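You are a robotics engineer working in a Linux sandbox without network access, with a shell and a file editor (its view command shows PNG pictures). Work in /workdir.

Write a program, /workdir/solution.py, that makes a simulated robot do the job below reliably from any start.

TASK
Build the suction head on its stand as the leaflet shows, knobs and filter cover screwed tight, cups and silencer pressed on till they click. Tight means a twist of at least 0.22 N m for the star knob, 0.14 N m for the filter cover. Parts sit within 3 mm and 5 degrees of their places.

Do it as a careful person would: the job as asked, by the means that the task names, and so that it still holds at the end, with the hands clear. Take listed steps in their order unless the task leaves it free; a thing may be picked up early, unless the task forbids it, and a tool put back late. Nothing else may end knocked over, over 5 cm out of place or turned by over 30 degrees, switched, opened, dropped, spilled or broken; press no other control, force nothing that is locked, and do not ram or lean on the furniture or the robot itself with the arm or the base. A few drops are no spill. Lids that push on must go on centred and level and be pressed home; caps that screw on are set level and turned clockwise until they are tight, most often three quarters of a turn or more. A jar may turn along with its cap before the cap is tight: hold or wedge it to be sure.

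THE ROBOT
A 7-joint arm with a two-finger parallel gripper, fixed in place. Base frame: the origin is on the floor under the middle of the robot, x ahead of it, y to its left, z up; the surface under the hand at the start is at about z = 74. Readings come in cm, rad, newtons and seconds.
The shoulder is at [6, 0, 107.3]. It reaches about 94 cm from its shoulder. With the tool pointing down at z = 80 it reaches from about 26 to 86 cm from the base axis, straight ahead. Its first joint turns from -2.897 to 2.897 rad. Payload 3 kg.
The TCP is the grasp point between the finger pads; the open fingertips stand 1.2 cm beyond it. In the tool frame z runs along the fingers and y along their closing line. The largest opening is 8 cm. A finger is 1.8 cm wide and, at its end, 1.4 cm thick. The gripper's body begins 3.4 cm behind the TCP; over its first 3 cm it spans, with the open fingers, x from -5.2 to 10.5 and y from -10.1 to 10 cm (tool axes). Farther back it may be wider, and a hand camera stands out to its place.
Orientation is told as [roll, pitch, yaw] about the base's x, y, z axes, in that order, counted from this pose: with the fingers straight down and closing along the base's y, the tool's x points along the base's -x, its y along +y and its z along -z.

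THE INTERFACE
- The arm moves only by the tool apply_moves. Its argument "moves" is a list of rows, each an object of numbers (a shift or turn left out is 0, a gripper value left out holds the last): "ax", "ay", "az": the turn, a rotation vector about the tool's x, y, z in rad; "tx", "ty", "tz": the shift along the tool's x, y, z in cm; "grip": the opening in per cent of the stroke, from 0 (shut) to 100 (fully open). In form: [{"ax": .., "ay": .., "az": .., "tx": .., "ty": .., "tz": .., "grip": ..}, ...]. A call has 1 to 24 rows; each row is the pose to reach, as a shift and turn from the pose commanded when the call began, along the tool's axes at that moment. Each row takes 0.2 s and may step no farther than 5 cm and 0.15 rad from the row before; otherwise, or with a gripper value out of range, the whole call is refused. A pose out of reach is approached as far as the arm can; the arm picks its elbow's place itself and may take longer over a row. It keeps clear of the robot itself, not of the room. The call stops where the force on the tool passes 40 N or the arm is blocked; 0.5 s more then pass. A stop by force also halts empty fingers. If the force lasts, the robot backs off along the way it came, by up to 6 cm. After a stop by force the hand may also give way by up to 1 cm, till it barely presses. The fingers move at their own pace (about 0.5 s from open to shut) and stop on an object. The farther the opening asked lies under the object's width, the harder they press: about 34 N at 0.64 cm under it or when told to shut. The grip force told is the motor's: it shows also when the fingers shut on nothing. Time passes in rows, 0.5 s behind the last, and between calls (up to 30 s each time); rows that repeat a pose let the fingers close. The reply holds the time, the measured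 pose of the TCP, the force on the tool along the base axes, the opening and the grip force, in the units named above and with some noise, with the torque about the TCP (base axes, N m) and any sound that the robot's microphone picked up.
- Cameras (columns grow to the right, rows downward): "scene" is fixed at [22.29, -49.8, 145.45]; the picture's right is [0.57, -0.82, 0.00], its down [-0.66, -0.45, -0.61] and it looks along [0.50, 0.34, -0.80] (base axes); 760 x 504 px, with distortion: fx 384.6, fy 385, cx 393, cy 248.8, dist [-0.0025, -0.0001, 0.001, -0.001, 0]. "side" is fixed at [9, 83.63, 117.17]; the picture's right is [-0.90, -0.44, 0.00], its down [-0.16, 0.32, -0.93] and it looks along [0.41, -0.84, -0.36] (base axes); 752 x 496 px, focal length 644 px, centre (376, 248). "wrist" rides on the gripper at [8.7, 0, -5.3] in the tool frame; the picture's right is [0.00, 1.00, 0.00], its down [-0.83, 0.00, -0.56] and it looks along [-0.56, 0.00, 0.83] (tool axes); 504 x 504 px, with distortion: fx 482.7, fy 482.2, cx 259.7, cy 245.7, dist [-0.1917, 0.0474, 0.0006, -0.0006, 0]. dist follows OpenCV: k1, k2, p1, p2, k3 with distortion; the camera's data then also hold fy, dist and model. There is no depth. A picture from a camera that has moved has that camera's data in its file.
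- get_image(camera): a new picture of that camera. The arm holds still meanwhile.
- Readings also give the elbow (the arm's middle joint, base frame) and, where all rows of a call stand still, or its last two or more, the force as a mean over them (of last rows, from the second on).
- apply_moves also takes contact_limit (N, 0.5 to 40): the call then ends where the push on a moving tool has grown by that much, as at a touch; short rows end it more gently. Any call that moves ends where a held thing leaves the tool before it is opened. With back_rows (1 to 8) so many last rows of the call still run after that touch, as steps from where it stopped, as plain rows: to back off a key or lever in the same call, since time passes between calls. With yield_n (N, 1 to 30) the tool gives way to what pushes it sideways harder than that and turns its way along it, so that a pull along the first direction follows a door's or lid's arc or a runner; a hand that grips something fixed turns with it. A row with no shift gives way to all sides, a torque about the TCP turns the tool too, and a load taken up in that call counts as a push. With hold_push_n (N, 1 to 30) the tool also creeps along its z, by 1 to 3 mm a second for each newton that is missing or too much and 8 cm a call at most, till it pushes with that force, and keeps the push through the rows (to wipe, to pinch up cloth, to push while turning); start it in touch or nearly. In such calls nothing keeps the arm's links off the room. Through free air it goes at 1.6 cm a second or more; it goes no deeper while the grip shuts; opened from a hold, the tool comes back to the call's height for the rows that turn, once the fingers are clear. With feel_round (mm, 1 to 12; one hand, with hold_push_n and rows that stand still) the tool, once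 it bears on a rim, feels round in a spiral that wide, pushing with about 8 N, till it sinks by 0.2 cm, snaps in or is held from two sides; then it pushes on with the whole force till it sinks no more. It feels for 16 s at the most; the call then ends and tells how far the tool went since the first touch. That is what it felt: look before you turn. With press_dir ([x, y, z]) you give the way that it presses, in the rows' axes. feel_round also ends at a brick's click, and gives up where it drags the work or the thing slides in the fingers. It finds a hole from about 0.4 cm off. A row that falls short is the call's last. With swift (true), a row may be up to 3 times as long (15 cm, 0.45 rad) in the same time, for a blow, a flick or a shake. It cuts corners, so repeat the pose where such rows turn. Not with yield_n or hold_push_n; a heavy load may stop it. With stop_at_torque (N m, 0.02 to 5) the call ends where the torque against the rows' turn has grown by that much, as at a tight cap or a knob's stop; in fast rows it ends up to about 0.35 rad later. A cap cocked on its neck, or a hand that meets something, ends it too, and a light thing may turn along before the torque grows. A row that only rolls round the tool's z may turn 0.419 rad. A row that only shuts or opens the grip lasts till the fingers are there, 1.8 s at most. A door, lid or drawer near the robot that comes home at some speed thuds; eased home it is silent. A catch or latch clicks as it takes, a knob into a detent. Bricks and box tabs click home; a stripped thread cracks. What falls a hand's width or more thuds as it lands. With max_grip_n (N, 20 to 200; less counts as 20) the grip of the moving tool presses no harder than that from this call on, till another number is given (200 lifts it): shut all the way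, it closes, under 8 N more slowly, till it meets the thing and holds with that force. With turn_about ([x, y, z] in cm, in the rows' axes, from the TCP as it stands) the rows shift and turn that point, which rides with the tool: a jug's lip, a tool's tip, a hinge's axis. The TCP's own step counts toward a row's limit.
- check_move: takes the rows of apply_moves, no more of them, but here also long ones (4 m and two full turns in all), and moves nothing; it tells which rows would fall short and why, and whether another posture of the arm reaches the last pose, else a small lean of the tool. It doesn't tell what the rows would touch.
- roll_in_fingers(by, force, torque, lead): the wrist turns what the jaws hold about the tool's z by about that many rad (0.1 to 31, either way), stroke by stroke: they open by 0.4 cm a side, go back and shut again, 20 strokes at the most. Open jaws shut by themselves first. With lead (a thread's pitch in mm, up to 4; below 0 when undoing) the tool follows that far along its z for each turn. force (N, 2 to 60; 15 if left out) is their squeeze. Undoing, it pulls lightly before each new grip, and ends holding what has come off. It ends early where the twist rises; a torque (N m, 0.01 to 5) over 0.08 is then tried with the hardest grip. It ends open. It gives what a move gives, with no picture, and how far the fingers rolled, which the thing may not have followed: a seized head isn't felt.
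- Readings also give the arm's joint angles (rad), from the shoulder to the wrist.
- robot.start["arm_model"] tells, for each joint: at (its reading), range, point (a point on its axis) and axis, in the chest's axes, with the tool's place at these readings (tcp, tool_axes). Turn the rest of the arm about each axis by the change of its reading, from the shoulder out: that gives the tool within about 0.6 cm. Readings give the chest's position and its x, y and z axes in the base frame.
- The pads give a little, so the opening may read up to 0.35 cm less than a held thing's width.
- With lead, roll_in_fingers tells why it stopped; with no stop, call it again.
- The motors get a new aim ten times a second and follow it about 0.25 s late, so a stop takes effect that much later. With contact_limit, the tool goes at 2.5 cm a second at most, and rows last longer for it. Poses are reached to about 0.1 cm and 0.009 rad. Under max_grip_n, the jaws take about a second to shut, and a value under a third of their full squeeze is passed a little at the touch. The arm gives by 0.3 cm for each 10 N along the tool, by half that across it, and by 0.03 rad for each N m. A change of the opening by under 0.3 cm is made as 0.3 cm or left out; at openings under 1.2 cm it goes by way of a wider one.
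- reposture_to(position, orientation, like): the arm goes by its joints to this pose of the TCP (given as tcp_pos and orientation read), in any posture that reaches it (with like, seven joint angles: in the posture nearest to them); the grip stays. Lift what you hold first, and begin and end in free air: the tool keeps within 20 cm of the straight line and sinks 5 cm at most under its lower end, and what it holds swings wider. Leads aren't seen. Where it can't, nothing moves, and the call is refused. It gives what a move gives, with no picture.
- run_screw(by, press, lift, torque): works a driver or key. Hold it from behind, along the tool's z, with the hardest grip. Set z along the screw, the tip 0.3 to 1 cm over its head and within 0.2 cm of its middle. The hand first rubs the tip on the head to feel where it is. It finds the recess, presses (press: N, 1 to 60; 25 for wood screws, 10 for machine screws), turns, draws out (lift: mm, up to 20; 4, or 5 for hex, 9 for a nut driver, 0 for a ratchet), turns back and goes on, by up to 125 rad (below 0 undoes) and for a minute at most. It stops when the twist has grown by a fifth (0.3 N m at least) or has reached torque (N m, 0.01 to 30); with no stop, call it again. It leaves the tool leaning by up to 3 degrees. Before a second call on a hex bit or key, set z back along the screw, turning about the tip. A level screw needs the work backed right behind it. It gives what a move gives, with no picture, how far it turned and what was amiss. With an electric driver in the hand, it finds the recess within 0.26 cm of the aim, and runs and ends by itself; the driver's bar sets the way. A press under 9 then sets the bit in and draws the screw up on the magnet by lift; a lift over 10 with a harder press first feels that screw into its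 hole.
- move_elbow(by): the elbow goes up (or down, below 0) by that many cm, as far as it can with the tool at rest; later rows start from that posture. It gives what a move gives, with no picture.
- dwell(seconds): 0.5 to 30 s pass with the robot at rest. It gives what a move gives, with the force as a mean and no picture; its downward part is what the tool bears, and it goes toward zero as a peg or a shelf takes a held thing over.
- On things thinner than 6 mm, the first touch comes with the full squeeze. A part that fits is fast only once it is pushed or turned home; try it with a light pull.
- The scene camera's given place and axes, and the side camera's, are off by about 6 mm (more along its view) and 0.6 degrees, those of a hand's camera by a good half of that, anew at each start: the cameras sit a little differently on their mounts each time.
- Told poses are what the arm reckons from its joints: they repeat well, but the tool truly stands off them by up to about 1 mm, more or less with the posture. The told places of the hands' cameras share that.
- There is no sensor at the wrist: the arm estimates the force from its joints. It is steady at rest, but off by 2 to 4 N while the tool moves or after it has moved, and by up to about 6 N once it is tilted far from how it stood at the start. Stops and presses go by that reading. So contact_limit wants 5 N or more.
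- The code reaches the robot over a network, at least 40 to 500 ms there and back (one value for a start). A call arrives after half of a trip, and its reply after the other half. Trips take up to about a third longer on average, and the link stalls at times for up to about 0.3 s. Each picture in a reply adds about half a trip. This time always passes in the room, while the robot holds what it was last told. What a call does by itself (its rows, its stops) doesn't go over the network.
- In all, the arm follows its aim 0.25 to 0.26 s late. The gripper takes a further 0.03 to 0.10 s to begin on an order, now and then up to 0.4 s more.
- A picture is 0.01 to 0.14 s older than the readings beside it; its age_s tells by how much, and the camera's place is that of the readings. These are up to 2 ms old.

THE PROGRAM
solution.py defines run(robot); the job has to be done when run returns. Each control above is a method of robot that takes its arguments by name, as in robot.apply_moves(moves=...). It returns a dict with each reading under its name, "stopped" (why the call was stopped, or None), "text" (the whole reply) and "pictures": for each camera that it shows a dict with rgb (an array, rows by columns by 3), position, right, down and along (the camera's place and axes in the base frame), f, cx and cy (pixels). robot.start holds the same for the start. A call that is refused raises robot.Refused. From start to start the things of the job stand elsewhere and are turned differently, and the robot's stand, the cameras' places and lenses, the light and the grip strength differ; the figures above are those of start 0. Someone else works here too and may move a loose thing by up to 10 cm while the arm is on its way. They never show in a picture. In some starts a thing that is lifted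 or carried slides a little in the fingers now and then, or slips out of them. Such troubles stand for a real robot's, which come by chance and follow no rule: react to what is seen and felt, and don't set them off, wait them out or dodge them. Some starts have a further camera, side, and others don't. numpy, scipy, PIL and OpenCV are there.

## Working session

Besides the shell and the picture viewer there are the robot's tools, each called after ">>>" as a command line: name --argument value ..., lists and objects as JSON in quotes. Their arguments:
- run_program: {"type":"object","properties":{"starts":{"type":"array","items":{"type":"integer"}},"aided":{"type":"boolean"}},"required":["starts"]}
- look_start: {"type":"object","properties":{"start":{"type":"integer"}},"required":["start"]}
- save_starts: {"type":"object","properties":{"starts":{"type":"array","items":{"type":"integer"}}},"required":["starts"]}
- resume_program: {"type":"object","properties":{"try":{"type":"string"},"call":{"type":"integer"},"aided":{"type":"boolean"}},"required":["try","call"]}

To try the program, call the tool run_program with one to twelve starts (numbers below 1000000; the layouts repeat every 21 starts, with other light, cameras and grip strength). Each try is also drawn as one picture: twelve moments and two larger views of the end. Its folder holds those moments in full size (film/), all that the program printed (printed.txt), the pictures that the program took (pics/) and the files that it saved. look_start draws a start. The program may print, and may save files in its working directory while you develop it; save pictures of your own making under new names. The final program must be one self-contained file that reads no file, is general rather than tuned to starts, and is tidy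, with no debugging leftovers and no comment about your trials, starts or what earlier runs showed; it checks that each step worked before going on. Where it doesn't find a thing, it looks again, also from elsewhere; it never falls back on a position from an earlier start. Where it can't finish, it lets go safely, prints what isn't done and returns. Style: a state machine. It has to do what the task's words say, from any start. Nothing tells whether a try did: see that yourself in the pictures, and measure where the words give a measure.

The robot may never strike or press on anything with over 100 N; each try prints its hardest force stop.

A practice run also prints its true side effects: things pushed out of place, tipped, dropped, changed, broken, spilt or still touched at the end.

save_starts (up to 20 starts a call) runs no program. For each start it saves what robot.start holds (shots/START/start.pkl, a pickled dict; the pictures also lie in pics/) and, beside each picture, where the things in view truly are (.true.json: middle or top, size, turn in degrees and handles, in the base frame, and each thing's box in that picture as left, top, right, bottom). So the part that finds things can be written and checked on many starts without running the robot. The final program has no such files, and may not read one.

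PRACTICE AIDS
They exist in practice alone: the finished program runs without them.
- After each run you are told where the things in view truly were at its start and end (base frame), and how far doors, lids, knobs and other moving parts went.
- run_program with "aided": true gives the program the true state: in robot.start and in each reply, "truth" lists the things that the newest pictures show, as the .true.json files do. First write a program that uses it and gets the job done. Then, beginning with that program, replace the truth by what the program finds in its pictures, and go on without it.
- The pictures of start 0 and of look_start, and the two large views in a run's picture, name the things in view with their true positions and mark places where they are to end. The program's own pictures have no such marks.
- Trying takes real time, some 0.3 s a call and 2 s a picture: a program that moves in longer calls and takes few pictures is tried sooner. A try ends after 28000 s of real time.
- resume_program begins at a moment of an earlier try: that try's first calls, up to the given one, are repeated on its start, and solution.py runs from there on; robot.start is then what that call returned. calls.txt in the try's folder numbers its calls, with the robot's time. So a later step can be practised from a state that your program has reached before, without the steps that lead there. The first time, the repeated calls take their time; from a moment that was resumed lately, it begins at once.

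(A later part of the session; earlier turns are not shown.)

```bash
cd /workdir; cat src/g_job.py; cat build.py
```

```text
# ---------------------------------------------------------------- the job

CRUISE = TALLEST + 3.0          # height of the TCP over the table while the room is not known
THREAD_PITCH = 0.125
STROKE = 4.4                    # rad that the wrist turns a threaded part at a time
MOST_SETBACKS = 8               # for one seat
MOST_MOVES = 30


def centred(held):
    """A part in the tool frame after the pads have closed on it."""
    contact = min((held.pose([post, 0.0, held.kind.hold]) for post in held.kind.posts), key=np.linalg.norm)
    pose = held.pose.turned_about(contact, turn_onto(held.pose.axis, held.pose.axis * [1, 0, 1]))
    return held.at(pose.shifted([0.0, -contact[1], 0.0]))


def carried_along(tool, before, after):
    """The tool pose that keeps to a part when that goes from one pose to another, with no needless twist."""
    R = turn_onto(before.pose.axis, after.pose.axis)
    if before.kind is ARM:
        twist = wrap(bearing(after.pose.inv.R @ R @ before.pose.R[:, 0]), np.pi)
        R = turn(-twist * after.pose.axis) @ R
    return tool.turned_about(before.middle, R).shifted(after.middle - before.middle)


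class Job:
    """The state machine. Each state does one step, checks it, and returns the next state."""

    def __init__(self, robot):
        self.robot = robot
        self.arm = Arm(robot)
        self.planner = Planner(self.arm)
        self.seats = seats_in_order()
        self.mount, self.white = Pose(), None
        self.stand = self.bench = self.strategy = None
        self.views = []
        self.move = self.held = self.way_out = self.tool = None
        self.setbacks, self.moves = collections.Counter(), collections.Counter()
        self.surveys = self.tries = 0
        self.rescued = False

    def run(self):
        state = self.find_stand
        while state:
            try:
                state = state()
            except (Setback, self.robot.Refused) as trouble:
                print(f"Setback in {state.__name__}: {trouble}")
                if state == self.give_up:
                    break
                self.setbacks[self.seat] += 1
                state = self.recover if self.setbacks[self.seat] < MOST_SETBACKS else self.give_up
        undone = [seat.kind.name for seat in self.seats if not seat.done]
        print("Not done: " + ", ".join(undone) if undone else "The suction head is built.")

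    # ------------------------------------------------------------ means that the states share

    @property
    def seat(self):
        return next((seat for seat in self.seats if not seat.done), None)

    @property
    def loaded(self):
        """Whether the part that was taken is still between the fingers in any way."""
        return bool(self.held) and self.arm.width > 0.2

    @property
    def holding(self):
        """Whether it is held as it should be."""
        return self.loaded and self.held.kind.fills(self.arm.width)

    def room(self):
        return self.bench.room() if self.bench else Room(TABLE_HEIGHT)

    def picture(self):
        picture = self.robot.get_image(camera="wrist")["pictures"]["wrist"]
        return View(picture, self.mount, self.white, Thing(fingers(round(self.arm.width, 1)), self.arm.pose))

    def travel(self, goal, opening=None):
        """Goes to goal through free air, and sets the fingers on the way."""
        way = self.planner.route(self.room(), goal, max(self.arm.width, opening or 0.0), self.held)
        if way is None:
            raise Setback("there is no clear way")
        self.way_out = None
        arrived = self.arm.follow(way, opening)
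        if self.held and not self.holding:
            raise Setback(f"the {self.held.kind.name} has slipped out")
        if not arrived:
            raise Setback(f"the arm fell short ({self.arm.stopped})")

    def look(self, target, distance, swing=0.0, lean=0.3, lowest=CRUISE):
        """Adds a view of target; swing turns the camera off the direction from the robot's shoulder."""
        room, yaw = self.room(), bearing(target - self.planner.kinematics.shoulder) + swing
        goal = self.planner.viewpoint(room, target, distance, yaw, lean, room.level + lowest)
        if goal and self.planner.route(room, goal, FULL_OPENING):
            self.travel(goal, FULL_OPENING)
            self.views.append(self.picture())

    def withdraw(self):
        if self.way_out:
            self.arm.line(self.way_out, 1.5)
        self.way_out = None

    def let_go(self):
        self.arm.grip(loose_opening(self.held.kind))
        self.held = None

    def blockers(self, *left_out):
        return [thing for thing in [self.stand, *self.bench.fitted, *self.bench.loose] if thing not in left_out]

    def seen_at(self, seat, height, views):
        """How much the views look like a seat's part at that height, however it is turned."""
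        part, shifts = self.bench.seated(seat, height), flat(lattice(0.15, 0.05))
        views, blockers = best_views(views, part.middle, 4), self.blockers(seat.part, self.bench.carrier(seat))
        yaws = np.arange(0.0, seat.kind.period, 0.12) if seat.kind is KNOB else [0.0]
        return max(slid(part.at(part.pose @ Pose(turn_z(yaw))), views, shifts, blockers)[0] for yaw in yaws)

    def sighted(self, seat, views):
        """The same for the part at any stage of being fastened."""
        return max(self.seen_at(seat, height, views) for height in {seat.rest, seat.home})

    def accept(self, seat, views):
        """Notes that a seat's part has come to rest in it."""
        part = self.bench.seated(seat, seat.rest)
        seat.part = relocated(part, best_views(views, part.middle, 4), 0.3)[1] if seat.kind is ARM else part
        seat.done = not seat.fastened

    def over_seat(self, seat, height, opening):
        """The clearest tool pose that points straight down at that height over a seat."""
        top, room = self.bench.seated(seat, height).pose.p, self.room()
        tools = [Pose(tool_axes(bearing(self.stand.pose.R[:, 0]) + yaw), top) for yaw in np.arange(4) * np.pi / 2]
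        options = [(self.planner.awkwardness(tool), [(tool.back(0.5), opening, None)], tool) for tool in tools]
        for tool in self.planner.workable(room, options):
            return tool
        raise Setback(f"the hand can't get at the {seat.kind.name}")

    # ------------------------------------------------------------ states: finding things

    def find_stand(self):
        self.arm.shift(UP * max(0.0, TABLE_HEIGHT + CRUISE - self.arm.pose.p[2]))
        cameras = [name for name in self.robot.start["pictures"] if name != "wrist"]
        guesses = [stand_guess(View(self.robot.get_image(camera=name)["pictures"][name])) for name in cameras]
        spots = [pose.p for score, pose in sorted(guesses, key=first, reverse=True) if score > 0.3]
        spots += [reach * heading(angle) + TABLE_HEIGHT * UP for reach in (58, 42, 72) for angle in (0.7, 0.3, -0.1, 1.1, -0.5, -0.9)]
        for spot in spots:
            self.views = []
            self.look(spot + 5.0 * UP, 36.0)
            for score, pose in map(stand_guess, self.views):
                if score > 0.36:
                    self.stand = Thing(STAND, pose)
                    return self.survey
        raise Setback("the stand is nowhere to be seen")

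    def survey(self):
        """Looks the table over from above, a little differently each time."""
        self.views, shift = [], 4.0 * np.sin(2.4 * self.surveys)
        for row, x in enumerate((-13.0, 3.0, 19.0)):
            for y in np.linspace(-48.0, 48.0, 6)[::(-1) ** row]:
                self.look(self.stand.pose([x + 0.5 * shift, y + shift, 0.0]), 40.0, swing=0.12 * shift)
        self.surveys += 1
        if self.bench is None:
            self.adjust(0.4)
            self.bench = Bench(self.stand, self.views, self.seats)
        return self.circle_stand

    def adjust(self, height_spread):
        near = [view for view in self.views if view.shows(self.stand.pose([[0.0, 0.0, BEAM_TOP]]))[0]]
        if len(near) < 2:
            raise Setback("too few views show the stand")
        self.stand, self.mount = calibrate(self.stand, near, height_spread)
        self.white = table_colour(self.stand, near)
        for view in self.views:
            view.pose, view.photo = view.told @ self.mount, Photo(view.photo.rgb, self.white)

    def circle_stand(self):
        facing = bearing(self.stand.pose.R[:, 0]) - bearing(self.stand.pose.p - self.planner.kinematics.shoulder)
        for x, z, swing, lean in ((0, 5, -1.2, 0.45), (-3, 3, 0.0, -0.2), (0, 5, 1.2, 0.15), (0, 5, 2.2, 0.6), (3, 3, np.pi, -0.1)):
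            self.look(self.stand.pose([x, 0.0, z]), 28.0, facing + swing, lean, lowest=16.0)
        return self.study if self.strategy else self.touch_stand

    def touch_stand(self):
        """Feels how high the beam is, which pins down the camera's place on the hand as well."""
        self.adjust(0.4)
        tools = [Pose(self.stand.pose.R @ tool_axes(yaw), self.stand.pose([0.0, 5.6, BEAM_TOP + FINGERTIP]))
                 for yaw in (np.pi / 2, -np.pi / 2)]
        tool = min(tools, key=self.planner.awkwardness)
        self.travel(tool.back(5.0), 0.0)
        self.way_out = self.arm.aim
        if self.arm.creep(tool, UP, (2.5, 1.0, -1.0), np.zeros(3), 6.0):
            raise Setback("the beam is not where it seemed to be")
        self.stand = self.stand.shifted(UP * (self.arm.pose.p[2] - tool.p[2]))
        self.withdraw()
        self.adjust(0.01)
        self.bench = Bench(self.stand, self.views, self.seats)
        self.strategy = Strategy(self.planner, self.bench)
        return self.study

    def study(self):
        """Finds the parts in the views, with a closer look at those that are in doubt."""
        seat = self.seat
        sighted = self.sighted(seat, self.views) if seat and self.moves[seat] else 0.0
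        if seat and sighted < 0.2:
            seat.part, seat.turned = None, 0.0
        self.bench.study(self.views)
        doubts = self.bench.doubts[:8]
        for spot, swing in itertools.product(sorted(doubts, key=bearing), (-0.8, 0.8)):
            self.look(spot, 22.0, swing, lean=0.1, lowest=10.0)
        if doubts:
            self.bench.study(self.views)
        if sighted > LEAST_LIKENESS and not seat.part and self.bench.lacks(seat.kind):
            self.accept(seat, self.views)
        self.views, self.rescued = [], False
        return self.choose

    # ------------------------------------------------------------ states: moving a part

    def choose(self):
        seat = self.seat
        if seat is None:
            return self.inspect
        self.moves[seat] += 1
        if self.moves[seat] > MOST_MOVES:
            return self.give_up
        if seat.part:
            return self.screw if seat.twist else self.press
        self.move = None if self.rescued else self.strategy.rescue()
        self.rescued = self.move is None
        self.move = self.move or self.strategy.toward(seat)
        if self.move is None:
            raise Setback(f"no {seat.kind.name} is in sight and within reach")
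        return self.approach

    def approach(self):
        """Comes close to the part and looks whether it is still there."""
        grip = self.move.grip
        self.travel(grip.tool.back(STANDOFF), grip.opening)
        view, blockers = self.picture(), self.blockers(self.move.part)
        if view.shows(grip.part.edges(view.pose.p)[0], blockers).mean() > 0.35:
            score, part = relocated(grip.part, [view], 0.7, blockers)
            if score < LEAST_LIKENESS:
                raise Setback(f"the {part.kind.name} is not where it was")
            self.move.grip = Grip(part, carried_along(grip.tool, grip.part, part), grip.opening)
        return self.grasp

    def grasp(self):
        grip = self.move.grip
        self.way_out = grip.tool.back(STANDOFF)
        self.arm.line(self.way_out)
        self.arm.creep(grip.tool, -grip.tool.axis, (3.5, 1.5, 0.0), np.zeros(3), 7.0)
        if gap(self.arm.pose, grip.tool) > 0.5:
            raise Setback(f"the fingers met something on the way to the {grip.part.kind.name}")
        self.arm.grip(0.0)
        self.held = centred(grip.part.placed(self.arm.pose.inv))
        if not self.holding:
            self.held = None
            self.arm.grip(grip.opening)
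            raise Setback(f"the fingers did not get the {grip.part.kind.name} right")
        self.bench.loose.remove(self.move.part)
        self.arm.shift(0.15 * UP)
        self.withdraw()
        if not self.holding:
            raise Setback(f"the {self.held.kind.name} has slipped out")
        return self.carry if self.move.seat else self.park

    def look_at_load(self, view):
        """Finds out how the part sits in the fingers by now."""
        score, self.held = in_hand(self.held, self.arm.pose, view)
        if score < 0.1:
            raise Setback(f"the {self.held.kind.name} sits badly in the fingers")

    def park(self):
        """Sets the held part down on the table."""
        move = self.move
        self.look_at_load(self.picture())
        tool = self.strategy.parking(self.room(), self.held, move.tilt, move.spots)
        if tool is None:
            raise Setback(f"there is no place to set the {self.held.kind.name} down")
        self.travel(tool.shifted(HOVER * UP))
        self.arm.creep(tool, UP, (1.2, -0.4), np.zeros(3), 5.0)
        if not self.holding:
            raise Setback(f"the {self.held.kind.name} has slipped out")
        part = settled(self.held.placed(self.arm.pose), move.tilt, self.bench.level)
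        self.let_go()
        self.way_out = self.arm.aim.back(STANDOFF)
        self.withdraw()
        view = self.picture()
        score, part = relocated(part, [view], 2.5)
        if score < LEAST_LIKENESS:
            raise Setback(f"the {part.kind.name} did not stay as it was set down")
        self.bench.loose.append(part if move.tilt % 180 else right_way_round(part, [view]))
        return self.choose

    def carry(self):
        seat = self.move.seat
        rise = seat.entry - seat.rest + HOVER
        tool = self.planner.fitting(self.room(), self.held, self.bench.seated(seat, seat.rest).pose, rise)
        if tool is None:
            raise Setback(f"the {seat.kind.name} can't be fitted as it is held")
        self.travel(tool.shifted(rise * UP))
        self.tries = 0
        return self.align

    def align(self):
        """Brings the held part right over its seat, by a picture that shows both."""
        seat, view = self.move.seat, self.picture()
        self.look_at_load(view)
        load = self.held.placed(self.arm.pose)
        carrier = self.bench.carrier(seat)
        carrier = fit(carrier, [view], [0.2, 0.2, 0.005, 1e-4, 1e-4, 0.08 if carrier.shape is ARM.shape else 1e-4],
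                      (16, 6, 3, 2), self.blockers(carrier) + [load])
        if seat.carrier:
            seat.carrier.part = carrier
        self.tool = carried_along(self.arm.pose, load, Part(seat.kind, carrier.pose @ Pose(p=[seat.x, seat.y, seat.rest])))
        self.way_out = self.tool.shifted((seat.entry - seat.rest + HOVER) * UP)
        self.tries += 1
        if self.tries > 6 or abs(lean_on(self.held)) > MOST_FITTING_LEAN + 0.15:
            raise Setback(f"the {seat.kind.name} does not go on as it is held")
        far = gap(self.arm.pose, self.way_out) > 1.0
        self.arm.line(self.way_out, 1.5)
        return self.align if far else self.insert

    def insert(self):
        seat, foot = self.move.seat, self.held.pose.p
        depth = seat.entry - seat.rest

        def short():
            return (self.arm.pose(foot) - self.tool(foot))[2] > min(0.5 * depth, 0.3)

        self.arm.heard = ""
        self.arm.creep(self.tool, UP, (depth + 1.5, depth + 0.8, depth + 0.25, -0.2), foot, 6.0)
        if short() and self.holding:
            self.arm.follow([self.arm.aim] * 3, hold_push_n=8.0, feel_round=4.0, press_dir=list(-UP @ self.arm.aim.R))
        if short() and self.holding:
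            self.arm.shift((self.tool(foot) - self.arm.pose(foot))[2] * UP, 0.15, contact_limit=8.0)
        if not self.holding:
            raise Setback(f"the {seat.kind.name} has slipped out")
        if short():
            self.withdraw()
            return self.align
        return self.release

    def release(self):
        """Lets go of the part and looks whether it sits in its place."""
        seat = self.move.seat
        self.let_go()
        self.withdraw()
        views = [self.picture()]
        if self.seen_at(seat, seat.rest, views) < 0.3:
            raise Setback(f"the {seat.kind.name} is not in its place")
        self.accept(seat, views)
        if seat.clicks and "snap" in self.arm.heard:
            self.finish(seat)
        return self.choose

    # ------------------------------------------------------------ states: fastening

    def finish(self, seat):
        seat.part, seat.done = self.bench.seated(seat, seat.home), True

    def screw(self):
        """Turns a part clockwise, stroke by stroke, until it is tight; a second go begins by loosening it."""
        seat, arm = self.seat, self.arm
        opening = loose_opening(seat.kind)
        top = self.bench.seated(seat, seat.rest).pose([0.0, 0.0, seat.kind.hold + 0.2])
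        start = Pose(tool_axes(bearing(top - self.planner.kinematics.shoulder) + 3.05), top)
        self.travel(start.back(4.5), opening)
        for loosen in [seat.turned > 0] + [False] * 20:
            tool = start.back(-min(seat.turned * THREAD_PITCH / (2 * np.pi), seat.rest - seat.home))
            self.way_out, arm.aim = tool.back(4.5), arm.pose
            if not arm.line(tool, 0.5, contact_limit=8.0):
                raise Setback(f"the fingers met something at the {seat.kind.name}")
            if loosen:
                arm.roll(tool, 0.0, STROKE)
                arm.grip(0.0)
                arm.roll(tool, STROKE, 0.0)
            arm.grip(0.0)
            if not seat.kind.fills(arm.width):
                arm.grip(opening)
                raise Setback(f"the {seat.kind.name} is not in its place")
            free = arm.roll(tool, 0.0, STROKE, 0.2, hold_push_n=4.0, stop_at_torque=seat.twist + 0.1)
            tight = not free and self.tighten(seat.twist)
            arm.grip(opening)
            stroke = (bearing(tool.R[:, 1]) - bearing(arm.pose.R[:, 1]) + 0.5) % (2 * np.pi) - 0.5
            seat.turned += stroke - STROKE * loosen
            if tight:
                self.way_out = arm.aim.shifted(4.5 * UP)
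                return self.check_screw
            arm.roll(tool, stroke, 0.0)
        raise Setback(f"the {seat.kind.name} does not get tight")

    def tighten(self, twist):
        """Turns on in small steps; tells whether the twist has grown well past what is asked for."""
        twists = []
        while len(twists) < 16 and (len(twists) < 5 or np.mean(twists[-5:]) < twist + 0.22):
            self.arm.follow([self.arm.aim @ Pose(turn_z(0.035))] * 2)
            twists.append(self.arm.moment[2])
        return np.mean(twists[-5:]) > twist + 0.12

    def check_screw(self):
        """Makes sure that the part has gone down its thread, rather than jammed on it."""
        seat = self.seat
        self.withdraw()
        if seat.turned / (2 * np.pi) < 0.7 * (seat.rest - seat.home) / THREAD_PITCH:
            views = [self.picture()]
            if self.seen_at(seat, seat.home, views) < self.seen_at(seat, seat.rest, views):
                raise Setback(f"the {seat.kind.name} has jammed")
        self.finish(seat)
        return self.choose

    def press(self):
        """Presses a part on with the shut fingertips until it clicks, or is felt to be home already."""
        seat = self.seat
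        tool = self.over_seat(seat, seat.rest + seat.kind.shape.corners[:, 2].max() + FINGERTIP, 0.0)
        self.travel(tool.back(2.5), 0.0)
        self.way_out, self.arm.heard = self.arm.aim, ""
        for force in (24.0, 33.0):
            if "snap" not in self.arm.heard:
                self.arm.line(tool.back(0.8), 0.5)
                self.arm.creep(tool, UP, (0.4, -2.0), np.zeros(3), force)
        depth = (tool.p - self.arm.pose.p)[2]
        self.withdraw()
        if "snap" not in self.arm.heard and not 0.08 < depth < 0.6:
            raise Setback(f"the {seat.kind.name} did not click")
        self.finish(seat)
        return self.choose

    # ------------------------------------------------------------ states: ending and starting over

    def inspect(self):
        """Looks whether the parts that hold all the others are still in their places."""
        self.views = []
        for swing in (-1.0, 0.0, 1.0):
            self.look(self.stand.pose([0.0, 0.0, 11.0]), 32.0, swing, lean=0.0, lowest=24.0)
        for seat in self.seats:
            if seat.fastened and self.views and self.seen_at(seat, seat.home, self.views) < 0.2:
                seat.done = False
                raise Setback(f"the {seat.kind.name} is no longer in its place")
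        return None

    def recover(self):
        """Backs away, puts back what it holds, and has a fresh look."""
        self.withdraw()
        if self.loaded:
            self.put_back()
        self.held = None
        return self.survey if self.stand else self.find_stand

    def put_back(self):
        """Sets the held part down where it was taken."""
        tool = self.move.grip.tool
        self.travel(tool.back(STANDOFF))
        self.way_out = self.arm.aim
        self.arm.creep(tool, -tool.axis, (3.5, 1.5, 0.0), np.zeros(3), 5.0)
        self.let_go()
        self.withdraw()

    def give_up(self):
        """Leaves the hand empty and clear of everything."""
        self.withdraw()
        if self.loaded:
            try:
                self.put_back()
            except Setback:
                self.way_out = self.arm.aim
                self.arm.shift((self.bench.level - self.arm.aim.p[2]) * UP, 0.5, contact_limit=5.0)
                self.let_go()
                self.withdraw()
        return None


def run(robot):
    Job(robot).run()
import glob,sys
src='\n\n'.join(open(f).read().rstrip('\n')+'\n' for f in sorted(glob.glob('/workdir/src/*.py')))
h=open('/workdir/dev/harness.py').read()
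open('/workdir/tmp/S.py','w').write(src)
open('/workdir/tmp/H.py','w').write(src+h)
if len(sys.argv)>1:
    open('/workdir/solution.py','w').write(src if sys.argv[1]=='final' else src+'\n\n'+h.replace('#CFG#','_CFG.update(%s)'%(sys.argv[2] if len(sys.argv)>2 else '')))
```

```bash
cd /workdir; cat dev/harness.py; cat tmp/R.sh tmp/L.sh tmp/HD.py tmp/J.py tmp/t25.py tmp/u7.py; ls runs | tail -30; ls data | head -50
```

```text
# ---- development harness (never part of the final program)
import time as _time, pickle as _pickle, os as _os, sys as _sys, resource as _res, traceback as _tb
cv2.setNumThreads(1)
np.set_printoptions(precision=2, suppress=True, linewidth=200)
_CFG = dict(resume=None, stop_after=None, most=None)
#CFG#
_G = globals()
_STATIC = {}
for _n in ('STAND', 'LEAFLET', 'EJECTOR', 'FILTER', 'SILENCER', 'COVER', 'ARM', 'KNOB', 'SPRING', 'COLLAR', 'CUP'):
    _STATIC[_n] = _G[_n]
    if hasattr(_G[_n], 'shape'): _STATIC[_n + '.shape'] = _G[_n].shape
_STATIC.update(T0=TRAYS[0], T1=TRAYS[1])
for _n in ('Pose', 'Thing', 'Part', 'Seat', 'Bench', 'Plan', 'Move', 'Grip', 'View', 'Photo'): _STATIC['c' + _n] = _G[_n]
_IDS = {id(v): k for k, v in _STATIC.items()}
class _P(_pickle.Pickler):
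    def persistent_id(self, o): return _IDS.get(id(o))
class _U(_pickle.Unpickler):
    def persistent_load(self, k): return _STATIC[k]
def _dump(o, f):
    with open(f, 'wb') as h: _P(h, 2).dump(o)
def _load(f):
    return _U(open(f, 'rb')).load()
_S = dict(calls=0, clock=0.0, truth=[], log=None, n=0, pic=None)
def _log(*a):
    if _S['log']: print('%4d %6.1f' % (_S['calls'], _S['clock']), *a, file=_S['log'], flush=True)
class _Robot:
    def __init__(self, r): self.r = r; self.start = r.start; self.Refused = r.Refused
    def __getattr__(self, name):
        f = getattr(self.r, name)
        def call(**k):
            _S['calls'] += 1
            rep = f(**k); _S['clock'] = rep.get('clock', _S['clock'])
            if 'truth' in rep: _S['truth'] = rep['truth']
            if name == 'get_image': _S['pic'] = rep['pictures'].get('wrist')
            else:
                opts = {a: b for a, b in k.items() if a not in ('moves', 'press_dir')}
                heard = [l for l in rep['text'].splitlines() if l.startswith('heard')]
                _log('      .', name[:5], len(k.get('moves', ())), opts or '', np.array(rep['tcp_pos']), 'F', np.array(rep['ft_force']).round(0), 'Mz %.2f w %.2f g %.0f' % (rep['moment'][2], rep['width'], rep['finger_force']), 'q', np.array(rep['joint angles']).round(1), (rep['stopped'] or '').split(';')[0].replace('stopped in ', ''), *heard)
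                if 'feel_round' in k: _log('      . feel', rep['text'].split('elbow')[-1].replace('\n', ' | ')[-300:])
            return rep
        return call
def _near(part):
    T = [t for t in _S['truth'] if part.kind.name.split()[-1] in t['name']]
    if not T: return ''
    t = min(T, key=lambda t: np.linalg.norm(part.middle - t['centre']))
    return 'true-est %s tilt %s' % (np.array(t['centre']) - part.middle, t.get('tilt'))
def _show(p): return '%s %s t%.0f' % (p.kind.name, p.middle, np.degrees(angle_between(p.pose.axis, UP)))
def _spy(name, after):
    f = _G[name]
    def g(*a, **k):
        r = f(*a, **k); after(r, *a, **k); return r
    _G[name] = g
def _keep(tag, *o):
    if _S['log']: _dump((o, _S['truth']), '%s_%04d.pk' % (tag, _S['calls']))
def _a1(r, part, views, *a):
    _log('    relocated %.2f' % r[0], _show(r[1]), 'moved', r[1].middle - part.middle, _near(r[1])); _keep('rel', part, views, *a)
def _a2(r, held, tool, view):
    _log('    in_hand %.2f' % r[0], r[1].kind.name, 'foot', r[1].pose.p, 'change', r[1].pose.p - held.pose.p, rotvec_of(r[1].pose.R @ held.pose.R.T), _near(r[1].placed(tool))); _keep('hand', held, tool, view)
_spy('relocated', _a1); _spy('in_hand', _a2)
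_spy('calibrate', lambda r, *a: _log('    calibrate', len(a[1]), r[0].pose.p, 'mount', r[1].p, rotvec_of(r[1].R) * 1000))
_spy('stand_guess', lambda r, *a: _log('    guess %.2f' % r[0], r[1].p))
_seen = Job.seen_at
def _seen2(self, seat, h, view):
    r = _seen(self, seat, h, view); _log('    seen_at', seat.kind.name, h, '%.2f' % r); _keep('seen', self.bench.seated(seat, h), view if len(view) < 2 else None); return r
Job.seen_at = _seen2
_study = Bench.study
def _study2(self, views):
    t = _time.process_time(); _keep('study', self, views) if _CFG.get('keep_study', True) else 0; _study(self, views)
    _log('    study %d views %.0fs trays %d doubts %d' % (len(views), _time.process_time() - t, len(self.trays), len(self.doubts)), len(self.loose), 'of', sum(not s.part for s in self.seats), '; '.join(_show(p) for p in self.loose if p.tilt > .1))
Bench.study = _study2
_FIELDS = [k for k in ('seats mount white stand bench move held way_out tool surveys setbacks tries rescued').split()]
def _wrap(name):
    f = getattr(Job, name)
    def g(self):
        if name == 'choose':
            _dump({k: v for k, v in vars(self).items() if k not in ('robot', 'arm', 'planner', 'strategy', 'views')}, 'state_%04d.pk' % _S['calls'])
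            if _CFG['stop_after'] is not None and sum(s.done for s in self.seats) >= _CFG['stop_after']: return None
        _log(name.upper(), 'cpu %.0f mem %d' % (_time.process_time(), _res.getrusage(0).ru_maxrss / 1000) if name == 'choose' else '')
        try: r = f(self)
        except Exception as e:
            _log('!!!', name, repr(e), '' if isinstance(e, Setback) else _tb.format_exc()); raise
        if name == 'choose' and r == self.approach:
            m = self.move; _log('  >>', _show(m.part), 'to', 'seat' if m.seat else 'table %d' % m.tilt, 'yaw/lean', np.array(yaw_and_lean(m.grip.tool.R)), 'open', m.grip.opening)
        if name == 'align':
            s = self.move.seat; _log('    target', self.tool(self.held.pose.p), 'vs stand', self.stand.pose.inv(self.tool(self.held.pose.p)))
        if name == 'insert' and r == self.release: _log('    foot-target', self.arm.pose(self.held.pose.p) - self.tool(self.held.pose.p))
        return r
    g.__name__ = name; setattr(Job, name, g)
for _n, _f in list(vars(Job).items()):
    if callable(_f) and _f.__code__.co_argcount == 1 and not _f.__code__.co_flags & 4 and _n not in ('run', 'room', 'picture', 'withdraw', 'let_go', 'put_back'): _wrap(_n)
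def run(robot):
    global MOST_SETBACKS
    _S['log'] = open('log.txt', 'w'); job = Job(_Robot(robot))
    if _CFG['most']: MOST_SETBACKS = _CFG['most']
    if _CFG['resume']:
        f = _CFG['resume']; vars(job).update(_load(f)); job.strategy = Strategy(job.planner, job.bench); _S['calls'] = int(f[-7:-3]); job.find_stand = job.choose
    job.run(); _log('END', sum(s.done for s in job.seats), 'setbacks', sum(job.setbacks.values()), 'turned', [round(s.turned, 1) for s in job.seats if s.twist])
#!/bin/bash
for d in /workdir/runs/$1_*; do echo "== $(basename $d) $(tail -1 $d/log.txt | sed 's/  */ /g') feel $(grep -c 'feel_round' $d/log.txt) $(grep CHOOSE $d/log.txt | tail -1 | sed 's/.*cpu/cpu/')"; grep -E '!!!' $d/log.txt | sed 's/  */ /g' | cut -c1-150; done
#!/bin/bash
# L.sh run from to : compact log
awk -v a=$2 -v b=$3 '$1>=a && $1<=b' /workdir/runs/$1/log.txt | sed 's/      \. apply//; s/hold_push_n/hp/; s/stop_at_torque/st/; s/contact_limit/cl/; s/the force on the tool changed by as much as was asked/TOUCH/; s/the torque grew by the amount asked/TORQUE/' | { if [ -z "$4" ]; then sed 's/ q \[[^]]*\]//'; else cat; fi; } | sed 's/  */ /g' | cut -d' ' -f1,2,4- | cut -c1-220
import H,glob,time,pickle
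from H import *
from sheet import sheet
load=H._load
def overlay(v,things,z=2,crop=None,centre=None,col=(255,0,255)):
    im=cv2.resize(((v.photo.rgb[:,:,::-1]/255.)**.75*255).astype(np.uint8),None,fx=z,fy=z,interpolation=cv2.INTER_CUBIC)
    for t in things:
        pts,_=t.edges(v.pose.p); uv=v.pixels(pts[v.shows(pts)])
        for u in uv: cv2.circle(im,tuple(np.round(((u+.5)*z-.5)*8).astype(int)),6,col,-1,cv2.LINE_AA,3)
    if crop:
        c=(v.pixels(things[0].middle if centre is None else centre)+.5)*z
        im=cv2.getRectSubPix(im,(crop,crop),tuple(c))
    return im
def files(run,tag): return sorted(glob.glob(f'/workdir/runs/{run}/{tag}_*.pk'))
from HD import *
class A: pass
_start=pickle.load(open('/workdir/data/1.pkl','rb'))['start']
def world(f):
    st=load(f); B=st['bench']; a=A(); a.robot=A(); a.robot.start=_start; pl=Planner(a); S=Strategy(pl,B)
    def at(p): a.aim=p; a.joints=pl.postures([p])[0][0]
    at(Pose(tool_axes(0),[45,0,107]))
    return st,B,pl,S,at
from D import *
import sys
cv2.setNumThreads(1)
K={k.name:k for k in KINDS}
def bench(i):
    C,tr,cl,table,lf,loose=pickle.load(open(f'/workdir/data/c{i}.pkl','rb')); c=pickle.load(open('/workdir/data/cal.pkl','rb'))[i]
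    B=Bench.__new__(Bench); B.stand=Thing(STAND,Pose(*c['stand'])); B.seats=seats_in_order(); B.level=B.stand.pose.p[2]; B.plan=Plan(B.stand.pose); B.table=table
    B.leaflet=Thing(LEAFLET,Pose(*lf)); B.trays=[Thing(TRAYS[k],Pose(R,p)) for k,R,p in tr]; B.loose=[Part(K[n],Pose(R,p)) for n,R,p in loose]; B.clutter=cl
    return B
class A: pass
def sim(i):
    B=bench(i); a=A(); a.robot=A(); a.robot.start=raw(i)['start']; pl=Planner(a); S=Strategy(pl,B); out=[]; t0=time.time()
    def at(p): a.aim=p; a.joints=pl.postures([p])[0][0]
    def go(room,g,op,load=None):
        w=pl.route(room,g,op,load)
        if w is None: out.append('NOROUTE')
        at(g)
    at(Pose(tool_axes(0),[45,0,107]))
    def do(m):
        room=S.room_without(m.part); go(B.room(),m.grip.tool.back(STANDOFF),m.grip.opening); h=m.grip.held; k=h.kind; B.loose.remove(m.part)
        L=yaw_and_lean(m.grip.tool.R)[1]
        if m.seat:
            rise=m.seat.entry-m.seat.rest+HOVER
            t=pl.fitting(room,h,B.seated(m.seat,m.seat.rest).pose,rise); go(room,t.shifted(rise*UP),k.width,h); m.seat.part=B.seated(m.seat,m.seat.home)
            if abs(L)>.01 or m.grip.opening<k.width+1.3: out.append('%s(%.2f>%.2f)'%(k.name[:4],L,lean_on(h)))
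        else:
            t=S.parking(room,h,m.tilt,m.spots); go(room,t.shifted(4*UP),k.width,h); p=h.placed(t)
            ax=UP if m.tilt==0 else unit(p.pose.axis*[1,1,0])*np.sin(np.radians(m.tilt))+UP*np.cos(np.radians(m.tilt))
            B.loose.append(resting(k,turn_onto(p.pose.axis,ax)@p.pose.R,p.middle,B.level)); at(t.back(STANDOFF))
            out.append('P %s %d>%d(%.2f>%.2f s%.2f)'%(k.name[:4],np.degrees(m.part.tilt),m.tilt,L,yaw_and_lean(t.R)[1],angle_between(p.pose.axis,ax)))
    for n,seat in enumerate(B.seats):
        if n==0:
            for _ in range(9):
                m=S.rescue()
                if not m: break
                out.append('resc'); do(m)
        for tries in range(6):
            m=S.toward(seat)
            if m is None: out.append(('NONE ' if any(p.kind is seat.kind for p in B.loose) else 'missing ')+seat.kind.name); break
            do(m)
            if seat.part: break
        else: out.append('LOOP')
        seat.part=seat.part or B.seated(seat,seat.home)
    print(i,'%.0fs'%(time.time()-t0),' '.join(out),flush=True)
if __name__=='__main__':
    for i in map(int,sys.argv[1:]): sim(i)
from t25 import *
def top(B,z=9,x0=-24,x1=30,y0=-40,y1=40,extra=()):
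    im=np.full((int((x1-x0)*z),int((y1-y0)*z),3),235,np.uint8)
    def px(p):
        q=B.stand.pose.inv(p); return np.stack([(y1-q[...,1])*z,(x1-q[...,0])*z],-1).astype(np.int32)
    for u in px(B.clutter): cv2.circle(im,tuple(map(int,u)),2,(0,0,255),-1)
    for t,col in [(b,(120,120,120)) for b in B.boards+[B.leaflet]]+[(p,(200,90,0)) for p in B.loose]+[(e,(0,160,0)) for e in extra]:
        for h in t.shape.hulls(): cv2.polylines(im,[cv2.convexHull(px(t.pose(h)))],True,col,1)
    for p in B.loose: cv2.putText(im,p.kind.name[:3]+('%d'%np.degrees(p.tilt) if p.tilt>.1 else ''),tuple(map(int,px(p.middle)+[8,-8])),0,.4,(0,0,0))
    cv2.arrowedLine(im,tuple(map(int,px(B.stand.pose.p))),tuple(map(int,px(B.stand.pose.p*.8))),(0,200,200),1)
    return im
if __name__=='__main__':
    ims=[]
    for i in map(int,sys.argv[1:]):
        B=bench(i); im=top(B); cv2.putText(im,str(i)+' r%.0f'%np.linalg.norm(B.stand.pose.p[:2]),(5,20),0,.7,(0,0,0),2); ims.append(im)
    sheet(ims,2,'/workdir/tmp/o.png')
013_start12
013_start13
013_start14
013_start15
013_start16
013_start5
013_start6
013_start7
013_start8
013_start9
014_start17
014_start18
014_start19
014_start20
014_start21
015_start0
015_start12
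016_start0
017_start1
017_start13
017_start15
017_start4
017_start5
017_start9
018_start10
018_start13
018_start4
018_start5
018_start7
018_start9
1.pkl
10.pkl
11.pkl
12.pkl
13.pkl
14.pkl
15.pkl
16.pkl
17.pkl
18.pkl
19.pkl
2.pkl
20.pkl
21.pkl
3.pkl
4.pkl
5.pkl
6.pkl
7.pkl
8.pkl
9.pkl
c1.pkl
c10.pkl
c11.pkl
c12.pkl
c13.pkl
c14.pkl
c15.pkl
c16.pkl
c17.pkl
c18.pkl
c19.pkl
c2.pkl
c20.pkl
c21.pkl
c3.pkl
c4.pkl
c5.pkl
c6.pkl
c7.pkl
c8.pkl
c9.pkl
cal.pkl
```

View /workdir/start0/pics/000_scene.png

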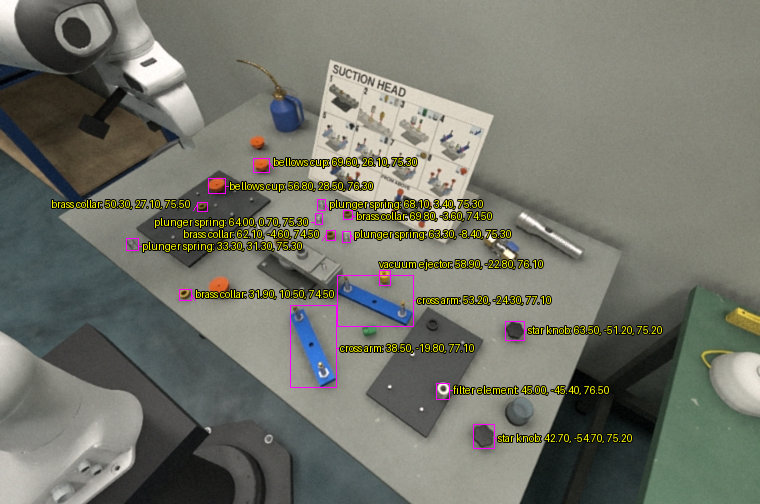

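```bash
cd /workdir; tmp/R.sh 018; grep -n "SCREW" runs/018_start9/log.txt | head; awk '/ SCREW/{c++} c==1' runs/018_start9/log.txt | head -90 | sed 's/ q \[[^]]*\]//; s/  */ /g' | cut -c1-170
```

```text
== 018_start10  feel 1 cpu 154 mem 551
 212 489.2 !!! screw Refused('row 1 steps farther than a row can; nothing moved') Traceback (most recent call last):
 213 492.9 !!! study AttributeError("'float' object has no attribute 'astype'") Traceback (most recent call last):
== 018_start13  460 1217.7 END 5 setbacks 3 turned [np.float64(19.0), 0.0, 0.0] feel 5 cpu 279 mem 659
 337 869.7 !!! release Setback('the cross arm is not in its place') 
 400 1032.7 !!! choose Setback('no cross arm is in sight and within reach') 
 460 1217.7 !!! choose Setback('no cross arm is in sight and within reach') 
== 018_start4  382 774.6 END 3 setbacks 3 turned [np.float64(19.0), 0.0, 0.0] feel 0 cpu 210 mem 601
 242 473.6 !!! park Setback('there is no clear way') 
 309 619.4 !!! park Setback('there is no clear way') 
 376 760.6 !!! park Setback('there is no clear way') 
== 018_start5  858 1787.9 END 20 setbacks 0 turned [np.float64(19.0), np.float64(38.5), np.float64(39.3)] feel 5 cpu 215 mem 550
== 018_start7  887 1994.2 END 20 setbacks 2 turned [np.float64(19.1), np.float64(39.0), np.float64(38.5)] feel 6 cpu 270 mem 641
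 76 215.3 !!! park Setback('there is no place to set the spring down') 
 148 397.3 !!! park Setback('there is no place to set the spring down') 
== 018_start9 1560 2005.9 END 6 setbacks 3 turned [np.float64(19.4), np.float64(63.5), 0.0] feel 0 cpu 183 mem 579
 606 965.0 !!! screw Setback('the star knob does not get tight') 
1099 1496.0 !!! screw Setback('the star knob does not get tight') 
1559 2004.3 !!! screw Refused('row 1 steps farther than a row can; nothing moved') Traceback (most recent call last):
178: 151  338.2 SCREW 
219: 191  412.0 CHECK_SCREW 
370: 291  591.3 SCREW 
720: 654 1031.9 SCREW 
1206:1156 1594.2 SCREW 
 151 338.2 SCREW 
 152 343.9 . apply 24 [31.54 50.77 89.62] F [-1. -0. -0.] Mz -0.18 w 4.69 g 0 
 153 345.1 . apply 3 [31.47 50.84 89.58] F [-1. 1. -1.] Mz -0.14 w 4.69 g 0 
 154 347.6 . apply 10 {'contact_limit': 8.0} [31.6 50.87 85.07] F [-0. 1. -0.] Mz -0.26 w 4.69 g 0 
 155 348.6 . apply 1 [31.49 50.96 85.07] F [-3. 0. -0.] Mz -0.15 w 3.60 g 32 
 156 353.8 . apply 23 {'hold_push_n': 4.0, 'stop_at_torque': 0.24000000000000002} [31.56 50.96 84.97] F [-2. -1. 8.] Mz -0.11 w 3.59 g 32 
 157 355.2 . apply 1 [31.56 50.96 84.96] F [-0. 0. 0.] Mz -0.12 w 4.69 g 0 
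 158 358.5 . apply 13 [31.59 50.93 84.82] F [ 0. -0. -2.] Mz -0.36 w 4.69 g 0 
 159 359.3 . apply 1 {'contact_limit': 8.0} [31.47 50.96 84.92] F [-1. 0. -2.] Mz -0.01 w 4.69 g 0 
 160 360.7 . apply 1 [31.49 50.95 84.92] F [-2. 0. -2.] Mz 0.00 w 3.66 g 32 
 161 365.9 . apply 23 {'hold_push_n': 4.0, 'stop_at_torque': 0.24000000000000002} [31.54 50.96 84.8 ] F [-1. 1. 4.] Mz -0.14 w 3.66 g 31 
 162 367.1 . apply 1 [31.53 50.96 84.79] F [-2. -0. 0.] Mz -0.12 w 4.66 g 0 
 163 370.4 . apply 13 [31.48 50.9 84.76] F [0. 1. 0.] Mz -0.17 w 4.66 g 0 
 164 371.2 . apply 1 {'contact_limit': 8.0} [31.49 50.92 84.87] F [-0. 0. 1.] Mz -0.20 w 4.66 g 0 
 165 372.2 . apply 1 [31.48 50.96 84.88] F [0. 0. 0.] Mz -0.10 w 3.55 g 32 
 166 377.4 . apply 23 {'hold_push_n': 4.0, 'stop_at_torque': 0.24000000000000002} [31.53 50.96 84.76] F [-2. -1. 4.] Mz 0.02 w 3.55 g 32 
 167 378.8 . apply 1 [31.53 50.96 84.75] F [-1. -0. -0.] Mz 0.01 w 4.75 g 0 
 168 381.9 . apply 13 [31.54 50.97 84.62] F [-1. 1. -1.] Mz -0.21 w 4.75 g 0 
 169 382.7 . apply 1 {'contact_limit': 8.0} [31.52 50.87 84.8 ] F [-1. 1. -0.] Mz -0.20 w 4.75 g 0 
 170 383.7 . apply 1 [31.44 50.88 84.82] F [-2. 2. -1.] Mz -0.12 w 3.63 g 32 
 171 388.9 . apply 23 {'hold_push_n': 4.0, 'stop_at_torque': 0.24000000000000002} [31.59 50.95 84.71] F [1. 2. 5.] Mz -0.24 w 3.63 g 31 
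 172 390.3 . apply 1 [31.59 50.94 84.71] F [-1. 2. -1.] Mz -0.32 w 4.73 g 0 
 173 393.4 . apply 13 [31.53 50.86 84.51] F [-2. 1. -1.] Mz -0.27 w 4.73 g 0 
 174 394.2 . apply 1 {'contact_limit': 8.0} [31.47 50.98 84.73] F [ 0. 0. -1.] Mz -0.08 w 4.73 g 0 
 175 395.2 . apply 1 [31.5 50.97 84.74] F [ 1. 0. -1.] Mz -0.01 w 3.61 g 33 
 176 397.4 . apply 23 {'hold_push_n': 4.0, 'stop_at_torque': 0.24000000000000002} [31.5 50.98 84.69] F [-1. 0. 0.] Mz -0.15 w 3.64 g 32 row 9: the torque grew by the amou
 177 398.4 . apply 2 [31.49 50.98 84.69] F [ 1. -0. -0.] Mz 0.11 w 3.63 g 32 
 178 399.4 . apply 2 [31.49 50.98 84.69] F [-0. -0. -2.] Mz -0.02 w 3.63 g 32 
 179 400.4 . apply 2 [31.49 50.98 84.68] F [-0. 1. -1.] Mz 0.06 w 3.63 g 32 
 180 401.3 . apply 2 [31.49 50.98 84.68] F [ 0. 0. -0.] Mz -0.04 w 3.63 g 32 
 181 402.3 . apply 2 [31.49 50.98 84.68] F [1. 0. 0.] Mz 0.03 w 3.63 g 32 
 182 403.3 . apply 2 [31.45 51.01 84.68] F [-0. 0. -1.] Mz 0.26 w 3.62 g 32 
 183 404.2 . apply 2 [31.43 51.02 84.68] F [-2. 1. 0.] Mz 0.07 w 3.61 g 32 
 184 405.2 . apply 2 [31.42 51.03 84.68] F [-4. 1. 0.] Mz 0.14 w 3.59 g 32 
 185 406.2 . apply 2 [31.44 51.05 84.69] F [-2. 0. -2.] Mz -0.06 w 3.58 g 32 
 186 407.2 . apply 2 [31.43 51.06 84.69] F [-4. 1. -1.] Mz 0.10 w 3.54 g 32 
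 187 408.1 . apply 2 [31.43 51.06 84.69] F [-3. -0. -1.] Mz 0.45 w 3.54 g 32 
 188 409.1 . apply 2 [31.46 51.04 84.69] F [-3. 0. -0.] Mz 0.44 w 3.55 g 32 
 189 410.1 . apply 2 [31.48 51.03 84.69] F [-3. 0. 0.] Mz 0.45 w 3.58 g 32 
 190 411.1 . apply 2 [31.47 51.01 84.69] F [-4. 1. 0.] Mz 0.51 w 3.59 g 33 
 191 412.0 . apply 1 [31.5 51. 84.7] F [-0. 2. -1.] Mz -0.14 w 4.69 g 0 
 191 412.0 CHECK_SCREW 
 192 413.4 . apply 4 [31.49 50.99 89.16] F [-1. 0. -2.] Mz -0.22 w 4.69 g 0 
 192 413.4 CHOOSE cpu 126 mem 506
 192 413.4 >> silencer [67.43 30.28 74.91] t90 to table 0 yaw/lean [2.94 0.85] open 3.2
 192 413.4 APPROACH 
 193 417.4 . apply 13 [61.25 31.56 80.57] F [ 2. -3. 2.] Mz 0.11 w 3.19 g 0 
 194 417.4 relocated 0.85 silencer [67.46 30.28 74.91] t90 moved [ 0.03 -0. 0. ] 
 194 417.4 GRASP 
 195 418.3 . apply 1 [61.21 31.52 80.57] F [ 2. -3. 1.] Mz 0.04 w 3.19 g 0 
 196 420.7 . apply 9 {'contact_limit': 7.0} [64.18 30.85 77.93] F [ 2. -2. 2.] Mz 0.03 w 3.19 g 0 
 197 424.0 . apply 14 {'contact_limit': 7.0} [65.66 30.68 76.63] F [ 0. -1. 1.] Mz 0.06 w 3.19 g 0 
 198 426.8 . apply 11 {'contact_limit': 7.0} [66.78 30.45 75.65] F [ 0. -3. 1.] Mz 0.41 w 3.19 g 0 
 199 427.8 . apply 1 [66.72 30.41 75.65] F [ 2. -3. 1.] Mz 0.29 w 1.64 g 32 
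 200 428.6 . apply 1 [66.74 30.42 75.77] F [ 3. -3. 0.] Mz 0.16 w 1.64 g 32 
 201 430.1 . apply 5 [61.19 31.47 80.61] F [ 3. -2. -0.] Mz -0.02 w 1.64 g 32 
 201 430.1 PARK 
 202 430.1 in_hand 0.50 silencer foot [-0.18 -0. 2.76] change [-0.9 -0. 0.82] [-0. -0. 0.] 
 203 435.1 . apply 19 [30.85 36.19 79.38] F [ 1. 1. -0.] Mz -0.08 w 1.64 g 32 
 204 438.0 . apply 12 {'contact_limit': 5.0} [30.91 36.16 77.56] F [-1. 1. 2.] Mz -0.20 w 1.64 g 32 
 205 440.8 . apply 11 {'contact_limit': 5.0} [30.9 36.11 76.28] F [ 0. -0. 1.] Mz -0.27 w 1.64 g 32 row 11: the force on the tool changed by as much as was asked
 206 441.8 . apply 1 [30.88 36.12 76.28] F [ 0. -0. 1.] Mz -0.28 w 2.64 g 0 
 207 443.6 . apply 6 [32.93 32.66 82.61] F [-2. 2. -1.] Mz -0.35 w 2.64 g 0 
 208 443.6 relocated 0.84 silencer [30.55 36.18 75.19] t0 moved [ 0.55 -1.51 0. ] 
 208 443.6 CHOOSE cpu 128 mem 506
 208 443.6 >> silencer [30.55 36.18 75.19] t0 to seat yaw/lean [ 0.96 -0. ] open 3.2
 208 443.6 APPROACH 
 209 447.7 . apply 13 [30.56 36.24 83.7 ] F [ 0. -1. -0.] Mz -0.28 w 3.25 g 0 
 210 447.7 relocated 0.85 silencer [30.58 36.13 75.19] t0 moved [ 0.03 -0.05 0. ] 
 210 447.7 GRASP 
 211 448.6 . apply 1 [30.63 36.12 83.69] F [ 0. -1. -0.] Mz -0.24 w 3.25 g 0 
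 212 450.8 . apply 8 {'contact_limit': 7.0} [30.64 36.18 79.68] F [2. 1. 3.] Mz -0.12 w 3.25 g 0 
 213 454.2 . apply 14 {'contact_limit': 7.0} [30.55 36.1 77.68] F [ 0. -0. 1.] Mz -0.16 w 3.25 g 0 
 214 457.0 . apply 11 {'contact_limit': 7.0} [30.57 36.16 76.15] F [-1. 0. 1.] Mz -0.24 w 3.25 g 0 
 215 457.9 . apply 1 [30.57 36.15 76.16] F [-1. 0. 1.] Mz -0.24 w 1.68 g 32 
 216 458.7 . apply 1 [30.56 36.16 76.4 ] F [-1. 0. 0.] Mz -0.09 w 1.68 g 32 
 217 460.3 . apply 5 [30.57 36.16 83.65] F [ 0. 1. -1.] Mz -0.17 w 1.68 g 32 
 217 460.3 CARRY 
 218 462.4 . apply 7 [37.62 50.94 90.31] F [ 0. -0. -1.] Mz -0.25 w 1.68 g 32 
 218 462.4 ALIGN 
 219 462.4 in_hand 0.65 silencer foot [ 0. -0.02 2.15] change [ 0. -0.02 -0. ] [-0. 0. -0.] 
 220 463.3 . apply 1 [37.56 50.88 90.33] F [-0. 1. -0.] Mz -0.21 w 1.68 g 32 
 220 463.3 target [37.5 50.82 84.66] vs stand [-0.09 -3.47 10.65]
 220 463.3 INSERT 
 221 466.1 . apply 11 {'contact_limit': 6.0} [37.58 50.9 88.81] F [-0. 0. -0.] Mz -0.24 w 1.68 g 32 
 222 467.7 . apply 5 {'contact_limit': 6.0} [37.45 50.9 88.12] F [-0. -0. 0.] Mz -0.25 w 1.68 g 32 
 223 469.1 . apply 4 {'contact_limit': 6.0} [37.5 50.83 87.62] F [-2. -0. 1.] Mz -0.20 w 1.68 g 32 
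 224 471.0 . apply 7 {'contact_limit': 6.0} [37.48 50.87 86.66] F [-1. 1. 1.] Mz -0.21 w 1.68 g 32 
 224 471.0 foot-target [-0.02 0.03 -0.15]
 224 471.0 RELEASE 
```

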